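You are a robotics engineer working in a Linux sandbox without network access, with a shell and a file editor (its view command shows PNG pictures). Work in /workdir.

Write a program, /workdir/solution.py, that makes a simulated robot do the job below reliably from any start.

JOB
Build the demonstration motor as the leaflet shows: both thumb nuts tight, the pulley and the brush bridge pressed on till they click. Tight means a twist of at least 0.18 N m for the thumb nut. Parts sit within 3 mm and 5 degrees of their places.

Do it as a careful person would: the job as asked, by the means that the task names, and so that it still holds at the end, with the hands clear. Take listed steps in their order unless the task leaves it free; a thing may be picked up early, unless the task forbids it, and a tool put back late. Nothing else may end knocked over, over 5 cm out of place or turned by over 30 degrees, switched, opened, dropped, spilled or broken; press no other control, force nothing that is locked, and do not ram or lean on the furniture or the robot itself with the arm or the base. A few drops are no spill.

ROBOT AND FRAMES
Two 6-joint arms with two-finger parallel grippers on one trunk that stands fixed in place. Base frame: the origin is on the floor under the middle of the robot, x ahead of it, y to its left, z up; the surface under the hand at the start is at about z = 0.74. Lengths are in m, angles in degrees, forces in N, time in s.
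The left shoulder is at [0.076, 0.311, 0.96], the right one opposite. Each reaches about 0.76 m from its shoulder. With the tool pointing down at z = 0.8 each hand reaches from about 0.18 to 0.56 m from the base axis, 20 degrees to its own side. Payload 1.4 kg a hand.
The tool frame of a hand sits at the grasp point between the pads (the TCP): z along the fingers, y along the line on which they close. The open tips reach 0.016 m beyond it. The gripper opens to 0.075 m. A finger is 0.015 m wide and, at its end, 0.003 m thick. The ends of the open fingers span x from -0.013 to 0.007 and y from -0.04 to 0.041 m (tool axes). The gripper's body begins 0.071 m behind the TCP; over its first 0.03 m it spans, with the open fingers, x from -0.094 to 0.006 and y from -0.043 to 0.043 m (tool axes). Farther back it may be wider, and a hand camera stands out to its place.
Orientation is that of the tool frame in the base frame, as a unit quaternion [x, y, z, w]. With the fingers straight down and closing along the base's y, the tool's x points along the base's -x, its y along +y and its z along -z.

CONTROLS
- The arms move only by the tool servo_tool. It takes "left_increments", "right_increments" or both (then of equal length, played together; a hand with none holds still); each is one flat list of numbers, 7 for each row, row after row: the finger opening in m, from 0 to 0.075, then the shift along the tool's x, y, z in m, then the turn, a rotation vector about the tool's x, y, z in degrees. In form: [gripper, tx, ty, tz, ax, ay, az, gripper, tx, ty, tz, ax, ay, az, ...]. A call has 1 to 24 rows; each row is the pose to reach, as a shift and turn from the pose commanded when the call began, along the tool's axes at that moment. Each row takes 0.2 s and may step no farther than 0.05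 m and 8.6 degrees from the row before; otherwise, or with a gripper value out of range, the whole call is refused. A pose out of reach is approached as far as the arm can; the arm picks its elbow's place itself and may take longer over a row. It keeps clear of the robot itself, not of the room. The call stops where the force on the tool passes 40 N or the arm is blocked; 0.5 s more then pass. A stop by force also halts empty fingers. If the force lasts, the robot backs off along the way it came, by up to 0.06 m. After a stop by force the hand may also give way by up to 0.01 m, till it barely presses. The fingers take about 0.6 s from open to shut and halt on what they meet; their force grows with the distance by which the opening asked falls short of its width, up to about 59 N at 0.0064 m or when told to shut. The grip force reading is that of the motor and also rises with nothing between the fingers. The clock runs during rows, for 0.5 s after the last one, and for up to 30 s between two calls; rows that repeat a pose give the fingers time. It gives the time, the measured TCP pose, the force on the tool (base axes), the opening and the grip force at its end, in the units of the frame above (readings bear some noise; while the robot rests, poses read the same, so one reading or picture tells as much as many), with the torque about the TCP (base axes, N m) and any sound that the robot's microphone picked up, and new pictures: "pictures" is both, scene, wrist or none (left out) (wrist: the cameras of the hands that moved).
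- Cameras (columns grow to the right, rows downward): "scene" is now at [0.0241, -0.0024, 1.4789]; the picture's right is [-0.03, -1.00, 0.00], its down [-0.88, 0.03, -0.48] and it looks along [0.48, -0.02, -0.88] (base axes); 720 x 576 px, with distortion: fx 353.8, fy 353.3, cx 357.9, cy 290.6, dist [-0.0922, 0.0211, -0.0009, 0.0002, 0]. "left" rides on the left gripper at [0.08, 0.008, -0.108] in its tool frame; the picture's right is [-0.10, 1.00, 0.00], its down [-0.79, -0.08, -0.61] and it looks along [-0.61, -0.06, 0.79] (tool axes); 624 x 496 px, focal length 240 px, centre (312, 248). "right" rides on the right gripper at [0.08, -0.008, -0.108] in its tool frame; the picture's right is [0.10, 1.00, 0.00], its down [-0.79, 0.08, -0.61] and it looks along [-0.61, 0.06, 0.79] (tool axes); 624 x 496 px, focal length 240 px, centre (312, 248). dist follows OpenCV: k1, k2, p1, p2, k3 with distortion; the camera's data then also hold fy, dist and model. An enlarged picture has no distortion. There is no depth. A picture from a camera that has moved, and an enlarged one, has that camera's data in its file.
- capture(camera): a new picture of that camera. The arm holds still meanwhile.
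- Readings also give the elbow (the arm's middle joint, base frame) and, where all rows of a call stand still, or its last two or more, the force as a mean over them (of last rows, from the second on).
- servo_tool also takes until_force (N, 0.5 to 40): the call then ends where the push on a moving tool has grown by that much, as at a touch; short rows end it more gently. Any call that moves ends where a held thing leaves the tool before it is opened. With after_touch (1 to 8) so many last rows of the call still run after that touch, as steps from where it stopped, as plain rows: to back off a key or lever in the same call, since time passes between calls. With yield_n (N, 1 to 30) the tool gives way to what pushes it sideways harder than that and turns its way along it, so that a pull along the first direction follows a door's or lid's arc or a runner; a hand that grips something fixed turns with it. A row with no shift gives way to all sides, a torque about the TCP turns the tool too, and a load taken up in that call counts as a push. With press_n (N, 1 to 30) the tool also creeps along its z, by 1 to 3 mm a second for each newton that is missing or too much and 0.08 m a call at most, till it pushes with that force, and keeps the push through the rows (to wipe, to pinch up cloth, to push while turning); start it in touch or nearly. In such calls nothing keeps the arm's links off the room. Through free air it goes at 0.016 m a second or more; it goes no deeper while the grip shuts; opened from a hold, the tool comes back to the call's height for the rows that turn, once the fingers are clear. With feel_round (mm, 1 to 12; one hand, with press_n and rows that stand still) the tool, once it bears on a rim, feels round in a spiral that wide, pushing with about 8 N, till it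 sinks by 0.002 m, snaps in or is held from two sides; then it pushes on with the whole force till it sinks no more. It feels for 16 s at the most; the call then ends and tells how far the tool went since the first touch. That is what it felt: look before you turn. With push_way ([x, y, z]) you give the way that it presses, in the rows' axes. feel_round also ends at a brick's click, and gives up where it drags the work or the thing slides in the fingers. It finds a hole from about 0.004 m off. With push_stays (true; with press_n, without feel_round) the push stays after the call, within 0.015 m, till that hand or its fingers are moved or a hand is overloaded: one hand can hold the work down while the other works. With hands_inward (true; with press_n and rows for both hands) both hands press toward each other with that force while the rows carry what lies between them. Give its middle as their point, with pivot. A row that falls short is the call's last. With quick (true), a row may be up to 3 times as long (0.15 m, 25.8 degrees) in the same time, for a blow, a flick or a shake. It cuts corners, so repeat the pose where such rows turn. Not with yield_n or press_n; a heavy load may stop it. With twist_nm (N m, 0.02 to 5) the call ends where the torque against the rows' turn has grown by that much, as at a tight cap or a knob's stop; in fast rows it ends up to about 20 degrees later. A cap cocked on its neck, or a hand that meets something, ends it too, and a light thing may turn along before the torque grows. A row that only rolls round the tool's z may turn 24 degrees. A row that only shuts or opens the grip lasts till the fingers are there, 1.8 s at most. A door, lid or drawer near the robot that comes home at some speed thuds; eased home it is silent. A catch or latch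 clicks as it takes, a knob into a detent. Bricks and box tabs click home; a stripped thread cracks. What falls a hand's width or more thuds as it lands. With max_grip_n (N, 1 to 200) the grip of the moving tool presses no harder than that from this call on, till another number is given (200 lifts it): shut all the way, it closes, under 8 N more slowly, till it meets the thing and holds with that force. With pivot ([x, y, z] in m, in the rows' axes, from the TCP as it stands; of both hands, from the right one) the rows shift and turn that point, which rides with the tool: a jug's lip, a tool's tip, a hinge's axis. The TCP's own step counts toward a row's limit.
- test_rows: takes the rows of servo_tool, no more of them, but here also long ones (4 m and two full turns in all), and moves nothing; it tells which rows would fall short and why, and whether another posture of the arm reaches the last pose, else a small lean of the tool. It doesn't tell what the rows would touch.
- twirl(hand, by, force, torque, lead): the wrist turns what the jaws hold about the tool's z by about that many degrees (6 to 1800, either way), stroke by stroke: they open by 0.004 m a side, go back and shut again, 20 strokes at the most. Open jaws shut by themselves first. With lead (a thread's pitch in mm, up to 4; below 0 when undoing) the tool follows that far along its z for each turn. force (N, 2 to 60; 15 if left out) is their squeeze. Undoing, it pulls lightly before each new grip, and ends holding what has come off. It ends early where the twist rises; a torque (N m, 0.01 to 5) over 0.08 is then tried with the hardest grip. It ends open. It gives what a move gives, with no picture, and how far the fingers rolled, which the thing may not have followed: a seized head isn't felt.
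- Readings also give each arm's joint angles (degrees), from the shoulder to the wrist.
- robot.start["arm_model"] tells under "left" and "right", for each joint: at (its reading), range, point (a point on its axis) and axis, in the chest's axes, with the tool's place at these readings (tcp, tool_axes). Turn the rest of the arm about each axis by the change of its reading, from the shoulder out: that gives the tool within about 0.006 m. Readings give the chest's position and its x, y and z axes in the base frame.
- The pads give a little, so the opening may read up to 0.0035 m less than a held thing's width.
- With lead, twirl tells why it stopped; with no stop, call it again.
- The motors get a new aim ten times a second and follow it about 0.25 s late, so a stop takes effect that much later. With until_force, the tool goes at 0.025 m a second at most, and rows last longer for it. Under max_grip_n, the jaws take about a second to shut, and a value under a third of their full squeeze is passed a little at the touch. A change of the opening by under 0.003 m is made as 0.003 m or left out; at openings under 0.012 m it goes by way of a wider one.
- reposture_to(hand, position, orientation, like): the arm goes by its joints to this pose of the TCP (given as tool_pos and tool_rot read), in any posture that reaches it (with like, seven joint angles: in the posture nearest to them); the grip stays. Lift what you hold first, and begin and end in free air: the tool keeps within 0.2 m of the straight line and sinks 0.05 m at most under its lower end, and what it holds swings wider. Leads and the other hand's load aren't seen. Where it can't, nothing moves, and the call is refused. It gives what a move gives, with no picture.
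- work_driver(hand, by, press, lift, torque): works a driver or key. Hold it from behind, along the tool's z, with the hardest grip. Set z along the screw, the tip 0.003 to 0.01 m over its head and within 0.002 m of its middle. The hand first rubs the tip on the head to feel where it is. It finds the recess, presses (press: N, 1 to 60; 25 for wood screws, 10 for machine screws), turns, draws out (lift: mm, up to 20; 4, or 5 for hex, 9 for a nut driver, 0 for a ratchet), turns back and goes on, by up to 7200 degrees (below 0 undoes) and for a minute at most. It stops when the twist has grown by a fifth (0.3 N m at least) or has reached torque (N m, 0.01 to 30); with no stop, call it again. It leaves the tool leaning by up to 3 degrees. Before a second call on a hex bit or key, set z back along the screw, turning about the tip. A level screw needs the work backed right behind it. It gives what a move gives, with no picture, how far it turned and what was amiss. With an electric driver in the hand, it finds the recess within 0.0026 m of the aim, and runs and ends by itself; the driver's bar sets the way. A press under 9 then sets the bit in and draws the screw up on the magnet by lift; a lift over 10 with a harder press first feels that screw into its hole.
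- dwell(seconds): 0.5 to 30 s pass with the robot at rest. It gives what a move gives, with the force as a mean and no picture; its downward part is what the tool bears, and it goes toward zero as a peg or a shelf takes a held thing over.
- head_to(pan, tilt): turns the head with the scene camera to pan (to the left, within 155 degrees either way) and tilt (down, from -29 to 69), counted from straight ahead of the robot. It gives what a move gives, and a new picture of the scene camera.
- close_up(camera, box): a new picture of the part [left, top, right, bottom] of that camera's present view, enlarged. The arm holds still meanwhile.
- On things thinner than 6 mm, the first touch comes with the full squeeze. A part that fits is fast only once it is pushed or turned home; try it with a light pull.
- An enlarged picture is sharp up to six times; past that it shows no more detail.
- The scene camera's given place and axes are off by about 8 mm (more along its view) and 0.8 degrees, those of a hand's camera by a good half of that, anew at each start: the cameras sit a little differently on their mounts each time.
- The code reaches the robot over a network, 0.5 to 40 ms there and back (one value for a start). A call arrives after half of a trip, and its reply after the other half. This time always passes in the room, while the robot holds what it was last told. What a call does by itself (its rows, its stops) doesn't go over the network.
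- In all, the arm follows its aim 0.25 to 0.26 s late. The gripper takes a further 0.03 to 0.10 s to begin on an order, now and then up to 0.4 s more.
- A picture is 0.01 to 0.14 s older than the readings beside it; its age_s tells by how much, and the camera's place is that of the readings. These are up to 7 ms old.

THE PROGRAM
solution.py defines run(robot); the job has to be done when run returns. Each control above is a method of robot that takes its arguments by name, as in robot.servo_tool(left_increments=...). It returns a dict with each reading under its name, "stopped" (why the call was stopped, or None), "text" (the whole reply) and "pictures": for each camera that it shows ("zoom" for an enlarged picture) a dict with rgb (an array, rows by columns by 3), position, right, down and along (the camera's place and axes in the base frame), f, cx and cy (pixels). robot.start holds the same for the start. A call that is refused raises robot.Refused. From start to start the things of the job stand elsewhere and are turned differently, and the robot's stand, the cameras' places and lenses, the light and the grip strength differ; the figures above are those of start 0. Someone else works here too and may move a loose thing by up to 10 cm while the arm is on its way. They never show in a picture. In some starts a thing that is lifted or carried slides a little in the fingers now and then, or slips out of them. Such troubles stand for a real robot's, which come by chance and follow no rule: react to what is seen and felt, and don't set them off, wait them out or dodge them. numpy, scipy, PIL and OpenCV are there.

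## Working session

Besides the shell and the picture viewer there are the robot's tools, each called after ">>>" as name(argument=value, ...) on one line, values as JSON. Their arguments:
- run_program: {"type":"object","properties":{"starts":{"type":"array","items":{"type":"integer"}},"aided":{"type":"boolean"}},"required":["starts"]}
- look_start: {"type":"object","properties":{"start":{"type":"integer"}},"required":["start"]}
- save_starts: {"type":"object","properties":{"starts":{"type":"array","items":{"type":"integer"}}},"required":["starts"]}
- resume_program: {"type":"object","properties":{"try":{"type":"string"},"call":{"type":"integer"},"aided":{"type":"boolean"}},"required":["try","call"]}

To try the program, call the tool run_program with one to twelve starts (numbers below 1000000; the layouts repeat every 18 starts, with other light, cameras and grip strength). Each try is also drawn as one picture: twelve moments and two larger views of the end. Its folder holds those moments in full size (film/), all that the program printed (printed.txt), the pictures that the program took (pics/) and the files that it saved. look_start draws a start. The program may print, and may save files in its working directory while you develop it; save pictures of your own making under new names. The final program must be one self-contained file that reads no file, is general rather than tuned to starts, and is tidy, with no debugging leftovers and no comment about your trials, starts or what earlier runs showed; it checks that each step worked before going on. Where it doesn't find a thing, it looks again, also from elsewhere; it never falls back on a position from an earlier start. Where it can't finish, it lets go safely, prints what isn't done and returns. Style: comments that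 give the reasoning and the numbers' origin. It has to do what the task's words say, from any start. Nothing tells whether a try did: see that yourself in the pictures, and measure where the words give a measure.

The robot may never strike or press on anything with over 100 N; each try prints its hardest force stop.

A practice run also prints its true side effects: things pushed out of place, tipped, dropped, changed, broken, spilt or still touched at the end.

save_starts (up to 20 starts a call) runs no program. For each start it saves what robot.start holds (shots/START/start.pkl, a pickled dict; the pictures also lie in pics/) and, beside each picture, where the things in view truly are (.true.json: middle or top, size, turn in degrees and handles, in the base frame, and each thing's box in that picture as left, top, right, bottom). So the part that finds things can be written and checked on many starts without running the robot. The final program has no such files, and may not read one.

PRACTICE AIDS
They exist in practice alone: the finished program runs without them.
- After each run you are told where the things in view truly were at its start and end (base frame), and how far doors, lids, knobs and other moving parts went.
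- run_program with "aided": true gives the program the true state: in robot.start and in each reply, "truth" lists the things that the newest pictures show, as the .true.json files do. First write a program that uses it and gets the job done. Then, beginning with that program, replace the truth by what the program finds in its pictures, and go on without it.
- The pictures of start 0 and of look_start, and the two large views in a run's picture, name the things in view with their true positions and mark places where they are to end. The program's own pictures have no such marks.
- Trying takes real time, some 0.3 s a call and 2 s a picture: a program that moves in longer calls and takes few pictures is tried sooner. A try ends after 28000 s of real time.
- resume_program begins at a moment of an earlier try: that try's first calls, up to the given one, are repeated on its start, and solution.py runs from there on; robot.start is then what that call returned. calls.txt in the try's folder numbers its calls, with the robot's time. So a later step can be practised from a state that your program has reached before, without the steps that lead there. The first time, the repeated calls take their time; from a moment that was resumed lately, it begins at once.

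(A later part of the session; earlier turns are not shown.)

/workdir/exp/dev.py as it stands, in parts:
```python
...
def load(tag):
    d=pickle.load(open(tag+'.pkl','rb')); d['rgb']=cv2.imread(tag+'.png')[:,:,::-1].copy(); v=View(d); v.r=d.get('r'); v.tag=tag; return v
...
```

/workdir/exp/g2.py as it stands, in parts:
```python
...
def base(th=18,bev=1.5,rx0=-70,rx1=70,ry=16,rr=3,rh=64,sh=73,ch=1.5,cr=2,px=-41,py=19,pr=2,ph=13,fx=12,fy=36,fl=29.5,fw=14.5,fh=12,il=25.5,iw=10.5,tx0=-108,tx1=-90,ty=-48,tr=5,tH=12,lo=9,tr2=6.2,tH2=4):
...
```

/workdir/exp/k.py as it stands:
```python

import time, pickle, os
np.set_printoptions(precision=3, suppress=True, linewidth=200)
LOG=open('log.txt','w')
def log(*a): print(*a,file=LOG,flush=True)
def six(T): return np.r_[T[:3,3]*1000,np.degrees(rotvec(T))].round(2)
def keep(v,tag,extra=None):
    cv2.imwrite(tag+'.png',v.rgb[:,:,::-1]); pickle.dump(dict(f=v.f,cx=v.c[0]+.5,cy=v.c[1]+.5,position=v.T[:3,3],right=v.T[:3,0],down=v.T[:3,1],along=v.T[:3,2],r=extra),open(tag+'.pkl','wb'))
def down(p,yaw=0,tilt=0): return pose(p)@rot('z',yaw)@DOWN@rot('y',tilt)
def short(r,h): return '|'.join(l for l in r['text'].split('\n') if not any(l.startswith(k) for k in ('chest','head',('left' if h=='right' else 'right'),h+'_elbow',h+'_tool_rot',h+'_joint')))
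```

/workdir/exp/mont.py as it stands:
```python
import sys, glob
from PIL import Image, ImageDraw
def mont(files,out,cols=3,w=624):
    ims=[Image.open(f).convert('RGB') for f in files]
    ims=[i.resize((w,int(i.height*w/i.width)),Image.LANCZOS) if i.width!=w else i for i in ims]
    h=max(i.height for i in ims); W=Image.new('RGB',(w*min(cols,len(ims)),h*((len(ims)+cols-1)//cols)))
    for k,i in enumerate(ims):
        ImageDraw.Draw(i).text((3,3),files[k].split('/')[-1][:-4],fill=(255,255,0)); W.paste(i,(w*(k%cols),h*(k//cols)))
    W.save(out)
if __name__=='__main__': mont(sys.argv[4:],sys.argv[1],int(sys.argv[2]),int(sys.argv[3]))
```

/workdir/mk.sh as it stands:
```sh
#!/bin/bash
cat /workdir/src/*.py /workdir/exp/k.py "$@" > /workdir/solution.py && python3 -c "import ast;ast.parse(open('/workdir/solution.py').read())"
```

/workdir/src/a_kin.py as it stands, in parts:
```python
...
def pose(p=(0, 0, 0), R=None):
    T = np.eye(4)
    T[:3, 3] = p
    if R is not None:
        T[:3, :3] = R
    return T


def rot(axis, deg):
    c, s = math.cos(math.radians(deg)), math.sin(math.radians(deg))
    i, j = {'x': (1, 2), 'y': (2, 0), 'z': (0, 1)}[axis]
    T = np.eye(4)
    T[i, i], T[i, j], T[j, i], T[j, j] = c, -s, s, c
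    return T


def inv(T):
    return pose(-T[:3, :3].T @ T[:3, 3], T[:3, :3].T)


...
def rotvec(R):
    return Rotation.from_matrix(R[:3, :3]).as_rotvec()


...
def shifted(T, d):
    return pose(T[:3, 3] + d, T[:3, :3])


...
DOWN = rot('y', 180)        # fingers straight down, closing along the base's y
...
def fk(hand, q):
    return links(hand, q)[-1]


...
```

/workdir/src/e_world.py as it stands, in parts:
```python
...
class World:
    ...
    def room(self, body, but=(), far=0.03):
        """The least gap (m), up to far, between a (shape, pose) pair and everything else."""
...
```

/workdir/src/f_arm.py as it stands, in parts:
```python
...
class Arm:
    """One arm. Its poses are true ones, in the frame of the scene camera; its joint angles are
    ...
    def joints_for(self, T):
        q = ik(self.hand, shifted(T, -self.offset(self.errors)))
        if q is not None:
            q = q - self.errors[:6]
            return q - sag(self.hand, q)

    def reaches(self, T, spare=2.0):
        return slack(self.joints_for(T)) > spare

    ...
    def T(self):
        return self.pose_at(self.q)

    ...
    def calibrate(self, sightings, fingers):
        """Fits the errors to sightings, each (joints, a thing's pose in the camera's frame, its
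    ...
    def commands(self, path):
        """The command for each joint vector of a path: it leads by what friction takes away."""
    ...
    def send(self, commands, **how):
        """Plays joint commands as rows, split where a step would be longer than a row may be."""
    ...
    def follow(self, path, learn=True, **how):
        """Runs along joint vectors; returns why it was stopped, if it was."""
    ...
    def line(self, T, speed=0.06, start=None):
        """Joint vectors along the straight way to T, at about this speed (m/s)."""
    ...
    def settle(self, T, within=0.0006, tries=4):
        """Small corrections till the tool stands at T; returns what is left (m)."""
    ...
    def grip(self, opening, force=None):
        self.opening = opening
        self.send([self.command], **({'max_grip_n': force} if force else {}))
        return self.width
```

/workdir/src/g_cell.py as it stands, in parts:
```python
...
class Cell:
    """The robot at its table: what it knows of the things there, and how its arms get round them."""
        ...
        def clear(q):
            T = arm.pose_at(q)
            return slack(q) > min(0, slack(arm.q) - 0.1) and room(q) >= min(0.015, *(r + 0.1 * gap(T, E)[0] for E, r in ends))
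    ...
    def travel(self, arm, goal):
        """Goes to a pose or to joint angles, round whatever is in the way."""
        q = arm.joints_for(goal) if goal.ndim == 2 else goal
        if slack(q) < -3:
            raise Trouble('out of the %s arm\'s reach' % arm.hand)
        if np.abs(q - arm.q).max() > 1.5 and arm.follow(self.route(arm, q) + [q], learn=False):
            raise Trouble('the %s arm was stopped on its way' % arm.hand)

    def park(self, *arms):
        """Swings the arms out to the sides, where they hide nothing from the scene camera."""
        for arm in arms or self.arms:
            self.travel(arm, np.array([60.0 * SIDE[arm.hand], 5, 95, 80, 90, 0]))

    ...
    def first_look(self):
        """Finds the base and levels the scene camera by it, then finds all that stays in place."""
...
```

>>> run_program(starts=[0,4])

```text
start 0: the program ran to its end; ended at 202 s after 139 calls; force stops 0; side effects: none; picture: runs/010_start0/film.png
truly, at the start (base frame, m): motor base middle [0.413, -0.038, 0.785], turned 25.0 degrees; bearing post middle [0.325, 0.225, 0.773], turned 40.0 degrees; bearing bar middle [0.572, 0.262, 0.752], turned 141.0 degrees; bearing post middle [0.532, 0.169, 0.773], turned 141.0 degrees; bearing bar middle [0.453, 0.199, 0.752], turned -51.0 degrees; armature middle [0.327, -0.321, 0.776], turned 1.0 degrees; red magnet middle [0.403, -0.223, 0.781], turned -59.0 degrees; blue magnet middle [0.392, -0.351, 0.781], turned 8.0 degrees; thumb nut middle [0.457, 0.347, 0.753], turned 64.0 degrees; thumb nut middle [0.381, 0.19, 0.753], turned -25.0 degrees; pulley middle [0.566, -0.208, 0.747], turned 11.0 degrees; brush bridge middle [0.528, -0.424, 0.752], turned -51.0 degrees; armature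 board middle [0.397, -0.32, 0.759], turned -89.0 degrees; bearing board middle [0.443, 0.26, 0.743], turned -93.0 degrees
truly, at the end (base frame, m): motor base middle [0.382, -0.042, 0.785], turned -6.0 degrees; bearing post middle [0.325, 0.225, 0.773], turned 40.0 degrees; bearing bar middle [0.572, 0.262, 0.752], turned 141.0 degrees; bearing post middle [0.532, 0.169, 0.773], turned 141.0 degrees; bearing bar middle [0.453, 0.199, 0.752], turned -51.0 degrees; armature middle [0.327, -0.321, 0.776], turned 1.0 degrees; red magnet middle [0.403, -0.223, 0.781], turned -59.0 degrees; blue magnet middle [0.392, -0.351, 0.781], turned 8.0 degrees; thumb nut middle [0.457, 0.347, 0.753], turned 64.0 degrees; thumb nut middle [0.381, 0.19, 0.753], turned -25.0 degrees; pulley middle [0.566, -0.208, 0.747], turned 11.0 degrees; brush bridge middle [0.528, -0.424, 0.752], turned -51.0 degrees; armature board middle [0.397, -0.32, 0.759], turned -89.0 degrees; bearing board middle [0.443, 0.26, 0.743], turned -93.0 degrees

start 4: the program ran to its end; ended at 201 s after 139 calls; force stops 0; side effects: none; picture: runs/010_start4/film.png
truly, at the start (base frame, m): motor base middle [0.443, -0.008, 0.785], turned 167.0 degrees; bearing post middle [0.463, 0.153, 0.773], turned -97.0 degrees; bearing bar middle [0.554, 0.348, 0.751], turned -151.0 degrees; bearing post middle [0.38, 0.148, 0.773], turned -41.0 degrees; bearing bar middle [0.456, 0.311, 0.752], turned -71.0 degrees; armature middle [0.321, -0.326, 0.776], turned 11.0 degrees; red magnet middle [0.456, -0.204, 0.781], turned 145.0 degrees; blue magnet middle [0.58, -0.347, 0.75], turned -100.0 degrees; thumb nut middle [0.286, 0.157, 0.747], turned -146.0 degrees; thumb nut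 middle [0.291, 0.254, 0.75], turned 149.0 degrees; pulley middle [0.428, -0.418, 0.753], turned -65.0 degrees; brush bridge middle [0.402, -0.311, 0.754], turned 91.0 degrees; bearing board middle [0.43, 0.245, 0.743], turned -90.0 degrees; armature board middle [0.39, -0.313, 0.759], turned -79.0 degrees
truly, at the end (base frame, m): motor base middle [0.39, -0.006, 0.785], turned -164.0 degrees; bearing post middle [0.463, 0.153, 0.773], turned -97.0 degrees; bearing bar middle [0.554, 0.348, 0.751], turned -151.0 degrees; bearing post middle [0.38, 0.148, 0.773], turned -41.0 degrees; bearing bar middle [0.456, 0.311, 0.752], turned -71.0 degrees; armature middle [0.321, -0.326, 0.776], turned 11.0 degrees; red magnet middle [0.456, -0.204, 0.781], turned 145.0 degrees; blue magnet middle [0.58, -0.347, 0.75], turned -100.0 degrees; thumb nut middle [0.286, 0.157, 0.747], turned -146.0 degrees; thumb nut middle [0.291, 0.254, 0.75], turned 149.0 degrees; pulley middle [0.428, -0.418, 0.753], turned -65.0 degrees; brush bridge middle [0.402, -0.311, 0.754], turned 91.0 degrees; armature board middle [0.39, -0.313, 0.759], turned -79.0 degrees; bearing board middle [0.43, 0.245, 0.743], turned -90.0 degrees
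```

```bash
cd /workdir && cat runs/010_start0/log.txt | cut -c1-420; grep -v '^set\|^cal' runs/010_start4/log.txt | cut -c1-300; python3 exp/mont.py /tmp/a.png 3 500 runs/010_start0/{pre,grip,lift}.png runs/010_start4/{pre,grip,lift}.png
```

```text
look 11.811444838 [True, True, True, True, True, True, True, True, True, True, True]
cal left [-53.  36.  72.  60.  78.   9.] 0.85 0.90 [ 0.  -0.9 -0.1 -1.1  1.4  1.1 -1.7 -0.9 -0.7  0.7 -0.5 -1.8  0.  -0.2 -0.4] 0.8
cal left [ -28.   50.   57.   76.  110. -104.] 0.83 0.91 [ 0.7 -1.2 -0.2 -0.9  1.5  1.8 -5.3  0.2 -0.4  1.2 -0.9 -1.8 -0.1 -0.4 -0.5] 1.1
cal left [-34.  20. 118.  13.  99. -82.] 0.84 0.90 [ 1.1 -1.   0.1 -1.4  1.6  2.1 -7.7  1.4  0.   1.2 -1.2 -1.8 -0.3 -0.4 -0.4] 2.0
cal left [-28.  16. 112.  30. 118.  93.] 0.83 0.90 [ 1.  -1.2  0.5 -1.4  1.6  2.1 -8.4 -0.5  0.7  1.5 -1.5 -1.6 -0.5 -0.5 -0.6] 2.1
cal left [-68.  15. 122.  18.  60.  94.] 0.87 0.90 [ 1.  -1.5  0.8 -1.4  1.7  2.  -8.6 -0.6  0.2  1.6 -1.4 -1.5 -0.4 -0.6 -0.5] 1.8
cpu 14.123593569999999
set 1.0/0.3 1.0/0.3 0.6/0.3 0.6/0.3 1.5/0.3 1.2/0.4 0.8/0.3 [0.39 0.78 0.29 0.43 0.68 0.48] [-0.08 -0.4  -0.86 -0.24 -0.14 -0.06]
set 1.0/0.1 1.1/0.1 1.2/0.1 0.7/0.3 1.0/0.3 0.3/0.1 0.3/0.2 [0.3  0.47 0.53 0.47 0.69 0.43] [-0.14 -0.77 -0.85 -0.37 -0.13 -0.2 ]
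set 1.5/0.2 0.9/0.3 0.8/0.2 3.7/0.5 1.6/0.3 0.3/0.4 1.1/0.3 [0.35 0.59 0.2  0.38 0.3  0.33] [-0.04 -0.67 -0.82 -0.03 -0.4  -0.3 ]
set 1.8/0.4 0.4/0.1 0.8/0.2 0.7/0.1 2.0/0.2 0.7/0.1 1.1/0.4 [0.3  0.66 0.22 0.17 0.37 0.33] [ 0.   -0.64 -0.79 -0.19 -0.39 -0.28]
set 1.9/0.6 2.1/0.5 1.6/0.4 1.7/0.2 3.9/0.1 3.5/0.4 2.1/0.4 [ 0.23  0.73  0.05 -0.    0.3   0.29] [-0.17 -0.52 -0.56 -0.04 -0.24 -0.26]
cal right [ 38.  22.  95.  49.  91. -11.] 0.92 0.91 [ 0.5 -1.1 -0.2 -2.6 -0.4  0.6 -1.3 -1.7 -0.1 -1.8 -2.1 -7.5  0.1 -0.1 -0.1] 0.3
cal right [ 59.  46.  63.  79. 116. -83.] 0.91 0.91 [-0.6 -0.4 -0.4 -3.  -0.8 -0.3 -6.2 -3.9 -0.6 -1.9 -2.3 -7.5  0.  -0.  -0.1] 0.5
cal right [12. 50. 60. 81. 61. 69.] 0.91 0.90 [-0.7 -1.1 -0.4 -2.2 -1.2 -0.4 -5.1 -2.  -0.1 -1.6 -2.3 -7.5  0.  -0.1 -0.3] 1.4
cal right [  7.  11. 128.  22.  54.  83.] 0.91 0.90 [-0.5 -1.2  0.6 -3.  -1.2 -0.3 -6.4 -1.2  0.6 -1.4 -2.4 -7.5 -0.  -0.2 -0.3] 1.5
cal right [ 59.  15. 113.  40. 123. 112.] 0.90 0.90 [-0.7 -1.3  0.9 -3.  -1.3 -0.6 -7.5 -0.6  0.9 -1.3 -2.8 -7.4 -0.2 -0.2 -0.4] 2.5
cpu 16.850825166999996
set 1.0/0.3 1.0/0.3 0.9/0.3 0.4/0.4 2.2/0.1 1.2/0.0 1.2/0.3 [0.03 0.58 0.32 0.25 0.25 0.2 ] [-0.34 -0.4  -0.58 -0.38 -0.39 -0.5 ]
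set 1.5/0.1 1.5/0.5 1.7/0.3 1.1/0.3 0.2/0.1 0.4/0.1 0.5/0.1 [0.19 0.55 0.39 0.24 0.31 0.25] [-0.27 -0.52 -0.48 -0.28 -0.26 -0.42]
set 0.6/0.1 0.6/0.2 3.3/0.6 0.8/0.3 1.9/0.4 1.1/0.2 1.6/0.5 [0.18 0.53 0.14 0.12 0.28 0.29] [-0.2  -0.49 -0.49 -0.25 -0.27 -0.41]
set 1.5/0.2 1.0/0.2 0.6/0.1 0.7/0.2 2.1/0.2 0.8/0.1 0.9/0.1 [0.16 0.75 0.26 0.07 0.34 0.31] [-0.14 -0.4  -0.44 -0.34 -0.18 -0.4 ]
set 0.8/0.2 0.7/0.2 0.4/0.1 0.6/0.1 0.3/0.2 1.3/0.4 0.7/0.2 [0.16 0.69 0.42 0.44 0.31 0.35] [-0.14 -0.58 -0.56 -0.19 -0.16 -0.37]
grasp 0 -5 0.002389909800766348
base seen 0.8920303165156295 [0.3  1.03 0.23 0.48 0.06 0.21]
time_s: 185.3|right_tool_pos: [0.4257, -0.0349, 0.7788]|right_ft_force: [0.5, 0.0, 1.2]|right_torque: [-0.01, 0.03, 0.02]|right_grip_width: 0.0659|right_finger_force: 0.1|right joints allow a turn about the tool's z of: [110.0, -130.0]
time_s: 186.7|right_tool_pos: [0.4256, -0.0349, 0.7789]|right_ft_force: [0.9, 0.1, 2.7]|right_mean force: [0.98, 0.05, 1.67]|right_torque: [-0.03, 0.08, 0.02]|right_grip_width: 0.0511|right_finger_force: 59.4|right joints allow a turn about the tool's z of: [110.0, -130.0]
time_s: 187.9|right_tool_pos: [0.425, -0.0355, 0.7798]|right_ft_force: [-0.5, -0.1, -7.5]|right_torque: [0.07, 0.0, -0.05]|right_grip_width: 0.0511|right_finger_force: 59.1|right joints allow a turn about the tool's z of: [110.0, -130.0]
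held 0.8659132876894967 [-1.24  0.55  0.56  0.34  0.39  0.12]
time_s: 190.8|right_tool_pos: [0.3935, -0.0455, 0.7782]|right_ft_force: [7.1, 2.2, -8.3]|right_torque: [-0.42, 0.16, 0.47]|right_grip_width: 0.0515|right_finger_force: 58.6|right joints allow a turn about the tool's z of: [70.0, -170.0]
time_s: 194.1|right_tool_pos: [0.3908, -0.0458, 0.7771]|right_ft_force: [2.5, -1.8, 3.6]|right_torque: [-0.36, -0.01, 0.61]|right_grip_width: 0.0511|right_finger_force: 58.8|right joints allow a turn about the tool's z of: [70.0, -170.0]
look 8.968962788999999 [True, True, True, True, True, True, True, True, True, True, True]
cpu 11.087006552000002
cpu 13.834647102999998
grasp 180 -5 0.0023899098007663447
base seen 0.8694256209688668 [ 1.41 -1.11 -0.17 -0.21 -0.07  0.24]
time_s: 182.9|right_tool_pos: [0.4272, -0.0071, 0.7792]|right_ft_force: [0.2, -0.1, 1.0]|right_torque: [0.01, 0.05, -0.02]|right_grip_width: 0.0659|right_finger_force: 0.1|right joints allow a turn about the tool's z of: [70.0, -170.0]
time_s: 184.4|right_tool_pos: [0.4272, -0.0066, 0.7787]|right_ft_force: [1.8, 1.5, 2.7]|right_mean force: [1.69, 1.29, 2.16]|right_torque: [-0.37, 0.33, 0.02]|right_grip_width: 0.0511|right_finger_force: 57.1|right joints allow a turn about the tool's z of: [70.0, -170.0]
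time_s: 185.6|right_tool_pos: [0.4266, -0.0074, 0.7801]|right_ft_force: [-0.7, -0.9, -8.4]|right_torque: [0.38, -0.15, -0.01]|right_grip_width: 0.0511|right_finger_force: 56.8|right joints allow a turn about the tool's z of: [70.0, -170.0]
held 0.8467431693853291 [ 1.51 -0.11  0.87 -0.04 -0.26  0.17]
time_s: 188.5|right_tool_pos: [0.3751, -0.0121, 0.7782]|right_ft_force: [7.3, 1.9, -9.1]|right_torque: [0.02, 0.07, -0.54]|right_grip_width: 0.0511|right_finger_force: 56.9|right joints allow a turn about the tool's z of: [100.0, -140.0]
time_s: 192.9|right_tool_pos: [0.3694, -0.0126, 0.7768]|right_ft_force: [5.5, -0.7, 2.3]|right_torque: [0.3, 0.02, -0.49]|right_grip_width: 0.0511|right_finger_force: 56.8|right joints allow a turn about the tool's z of: [100.0, -140.0]
```

View /tmp/a.png

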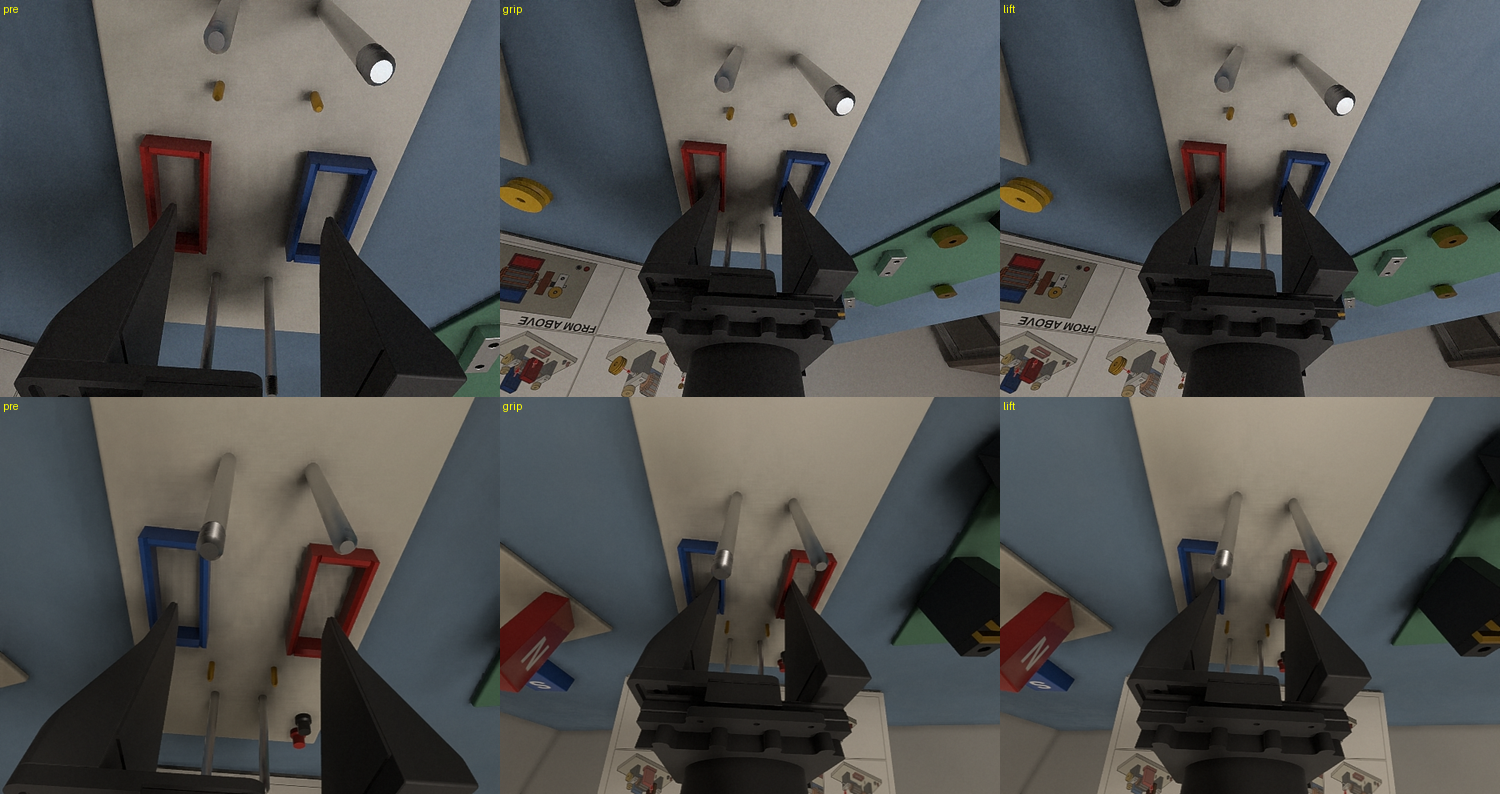

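```bash
cd /workdir && cat >> exp/k.py <<'E'
REC=[]
_send=Arm.send
def _send2(s,commands,**how):
    q0=s.q.copy(); r=_send(s,commands,**how); REC.append((s.hand,q0,np.array(commands[-1]),s.q.copy(),np.r_[s.reply[s.hand+'_ft_force'],s.reply[s.hand+'_torque']],len(commands),bool(r) or 'press_n' in how,s.load is not None)); return r
Arm.send=_send2
def saverec(): pickle.dump(REC,open('rec.pkl','wb'))
E
cat > exp/e8.py <<'E'
def run(robot):
    c=Cell(robot); c.first_look()
    arm=c.arms[1]; c.calibrate(arm,3); B=c.world.base.T
    opts=[]
    for yaw in (0,180):
        for tilt in range(-40,21,5):
            G=B@pose((0.012,0,0.003))@rot('z',yaw)@DOWN@rot('y',tilt)@pose((0,0,-0.016))
            if arm.reaches(G,5) and arm.reaches(shifted(G,(0,0,0.08)),3): opts.append((min(c.room(arm,G,0.066),0.002)-abs(tilt+10)*1e-5,yaw,tilt,G))
    _,yaw,tilt,G=max(opts,key=lambda o:o[0])
    arm.grip(0.066); c.travel(arm,shifted(G,(0,0,0.08))); arm.follow(arm.line(shifted(G,(0,0,0.02)))); arm.settle(shifted(G,(0,0,0.02)))
    arm.follow(arm.line(G,0.03)); arm.grip(0.0); G=arm.T; q=arm.q.copy(); REC.clear(); rng=np.random.default_rng(0)
    for i in range(16): arm.send([q+rng.uniform(-1,1,6)*(1.5,1.5,1.5,3,3,3)]*2)
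    for dz in (0.01,0.02,0.03,0.04,0.0):
        arm.send([arm.joints_for(shifted(G,(0,0,dz)))]*3); log(dz,six(arm.T@inv(G))[3:],(arm.T-G)[:3,3]*1000,arm.force)
    for k in range(1,16):
        arm.send([arm.joints_for(shifted(G,(-0.01*k,0,0)))]*2); log(k,six(arm.T@inv(G))[3:],(arm.T-G)[:3,3]*1000,arm.force)
        if arm.T[0,3]<0.35: break
    arm.send([arm.q]*2); saverec()
    arm.grip(0.066); arm.follow(arm.line(shifted(arm.T,(0,0,0.08)))); c.park(arm)
E
./mk.sh exp/e8.py
```

```text
(no output)
```

>>> run_program(starts=[2])

```text
start 2: the program ran to its end; ended at 86 s after 77 calls; force stops 0; side effects: none; picture: runs/011_start2/film.png
truly, at the start (base frame, m): motor base middle [0.473, -0.017, 0.785], turned -17.0 degrees; bearing post middle [0.56, 0.284, 0.773], turned 58.0 degrees; bearing bar middle [0.458, 0.203, 0.752], turned -114.0 degrees; bearing post middle [0.366, 0.276, 0.773], turned -13.0 degrees; bearing bar middle [0.418, 0.316, 0.75], turned -171.0 degrees; armature middle [0.427, -0.334, 0.776], turned 1.0 degrees; red magnet middle [0.318, -0.256, 0.75], turned 81.0 degrees; blue magnet middle [0.592, -0.292, 0.781], turned -150.0 degrees; thumb nut middle [0.58, 0.208, 0.753], turned 152.0 degrees; thumb nut middle [0.363, 0.216, 0.753], turned -155.0 degrees; pulley middle [0.494, -0.245, 0.753], turned -179.0 degrees; brush bridge middle [0.618, -0.352, 0.754], turned 27.0 degrees; bearing board middle [0.461, 0.202, 0.743], turned -92.0 degrees; armature board middle [0.497, -0.334, 0.759], turned -89.0 degrees
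truly, at the end (base frame, m): motor base middle [0.392, -0.019, 0.785], turned -18.0 degrees; bearing post middle [0.56, 0.284, 0.773], turned 58.0 degrees; bearing bar middle [0.458, 0.203, 0.752], turned -114.0 degrees; bearing post middle [0.366, 0.276, 0.773], turned -13.0 degrees; bearing bar middle [0.418, 0.316, 0.75], turned -171.0 degrees; armature middle [0.427, -0.334, 0.776], turned 1.0 degrees; red magnet middle [0.318, -0.256, 0.75], turned 81.0 degrees; blue magnet middle [0.592, -0.292, 0.781], turned -150.0 degrees; thumb nut middle [0.58, 0.208, 0.753], turned 152.0 degrees; thumb nut middle [0.363, 0.216, 0.753], turned -155.0 degrees; pulley middle [0.494, -0.245, 0.753], turned -179.0 degrees; brush bridge middle [0.618, -0.352, 0.754], turned 27.0 degrees; armature board middle [0.497, -0.334, 0.759], turned -89.0 degrees
```

```bash
cd /workdir && tail -20 runs/011_start2/log.txt; cat > exp/an11.py <<'E'
exec(open('/workdir/exp/dev.py').read())
def jac(h,q):
    T=fk(h,q); return np.array([np.r_[(U[:3,3]-T[:3,3]),rotvec(U@inv(T))]/1e-5 for U in (fk(h,q+np.degrees(1e-5)*e) for e in np.eye(6))]).T
R=pickle.load(open(sys.argv[1],'rb'))
tau=np.array([-jac(r[0],r[3]).T@r[4] for r in R]); lag=np.radians([r[2]-r[3] for r in R])
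for j in range(6):
    k,b=np.polyfit(lag[:,j],tau[:,j],1); print(j,'kp %.1f off %.2f rms %.3f'%(k,b,np.std(tau[:,j]-k*lag[:,j]-b)),np.degrees(lag[:,j]).min().round(1),np.degrees(lag[:,j]).max().round(1))
print(np.c_[np.degrees(lag),tau][::3].round(2))
E
python3 exp/an11.py runs/011_start2/rec.pkl
```

```text
0.01 [-0.75 -0.38 -0.  ] [-1.353  0.197  1.479] [-1.65 -2.15 -4.71]
0.02 [-0.82 -0.03 -0.01] [-1.213  0.042  2.235] [-1.86 -1.72 -6.73]
0.03 [-1.01  0.24 -0.  ] [-1.371 -0.826  3.112] [ -3.37  -1.28 -10.46]
0.04 [-2.25  1.19 -0.15] [-4.176 -4.401  5.005] [ -4.06  -1.91 -12.28]
0.0 [-1.28  0.73 -0.02] [-3.835 -2.762  0.178] [3.87 2.9  2.95]
1 [-1.22 -1.26  0.12] [-5.395 -2.422  0.13 ] [4.8 3.  1.1]
2 [-1.12 -3.02  0.13] [-6.91  -2.732 -0.186] [3.7 2.  1.2]
3 [-1.   -4.68  0.13] [-8.79  -3.032  0.013] [4.8 2.3 0.7]
4 [-0.78 -6.47  0.14] [-10.36   -2.826   0.27 ] [7.5 2.2 0.1]
5 [-0.53 -8.03 -0.09] [-11.313  -2.571   0.138] [ 9.5  1.5 -0.1]
6 [-0.05 -9.62 -0.2 ] [-12.363  -2.305   0.568] [ 9.7  0.8 -0.5]
7 [-0.54 -9.61  0.27] [-24.192  -2.533  -0.355] [ 9.3  1.4 -1.8]
8 [ -0.49 -10.13   0.04] [-31.503  -2.715  -0.415] [10.   1.7 -1.7]
9 [ -0.28 -10.46  -0.65] [-39.797  -2.417  -0.27 ] [ 7.1 -1.4 -1.4]
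10 [ -0.02 -11.14  -0.89] [-46.209  -1.979  -0.209] [ 9.1 -1.8 -1.6]
11 [ -0.02 -11.21  -1.33] [-56.73   -1.355  -0.371] [ 8.3 -1.1 -1.5]
12 [ -0.04 -11.38  -1.57] [-63.699  -0.816  -0.098] [ 7.3 -1.2 -0.6]
13 [  0.09 -11.35  -1.79] [-74.306  -0.479   0.22 ] [ 8.9 -0.7 -0.8]
14 [  0.06 -11.52  -1.89] [-82.727   0.306   0.208] [ 9.1 -1.1 -1.3]
15 [  0.23 -11.97  -1.89] [-91.925   1.054   0.337] [ 9.2  0.5 -1.4]
0 kp 69.9 off 0.19 rms 0.359 -1.1 2.1
1 kp 73.3 off 0.14 rms 1.572 -2.7 1.8
2 kp 68.5 off 0.51 rms 0.567 -2.7 1.9
3 kp 11.0 off -0.04 rms 0.565 -2.5 8.5
4 kp 9.6 off -0.01 rms 0.134 -7.9 1.8
5 kp 7.4 off -0.00 rms 0.119 -2.9 2.7
[[ 0.17 -0.3  -1.85 -2.55  1.47  2.27  0.23 -2.18 -1.82 -0.78  0.18  0.34]
 [-0.58  0.15 -1.95 -1.89  0.39  0.83 -0.3  -1.96 -2.1  -1.22  0.25  0.29]
 [-0.12  1.35  0.79 -0.4   0.03 -1.   -0.68  2.84  1.68  0.14  0.02 -0.34]
 [-0.48 -0.61 -0.71  1.76 -1.78 -2.54  0.26 -2.02 -1.15 -0.21 -0.27 -0.23]
 [-0.25  1.78 -0.84  0.24  0.32  2.7  -0.12  1.86  1.09  0.06 -0.13  0.43]
 [ 0.65  1.54 -1.67  1.99  1.82  2.29  0.33 -0.56 -1.15 -0.88  0.28  0.41]
 [-0.24 -1.79 -2.59  3.64 -0.74 -0.2  -0.3  -5.29 -3.06 -0.4   0.08  0.07]
 [-0.06 -0.25  0.68  0.01 -1.71  0.17  0.14  1.04  1.44  0.9  -0.39 -0.13]
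 [ 0.73 -0.33  1.05  4.41 -4.21  1.33  1.07  0.8   1.86  1.27 -0.88  0.14]
 [ 1.34 -0.69  1.49  7.08 -5.9   2.39  1.86  0.29  2.05  1.65 -1.09  0.22]
 [ 1.85 -0.59  1.22  8.53 -6.78  1.91  3.06  0.54  1.99  1.63 -1.27  0.2 ]
 [ 2.03 -0.7   1.52  8.17 -7.32  1.21  2.67  0.84  2.25  1.6  -1.22  0.11]
 [ 0.32 -0.05  0.02  0.45 -0.69  0.32  0.39  0.07  0.5   0.21 -0.24  0.04]]
```

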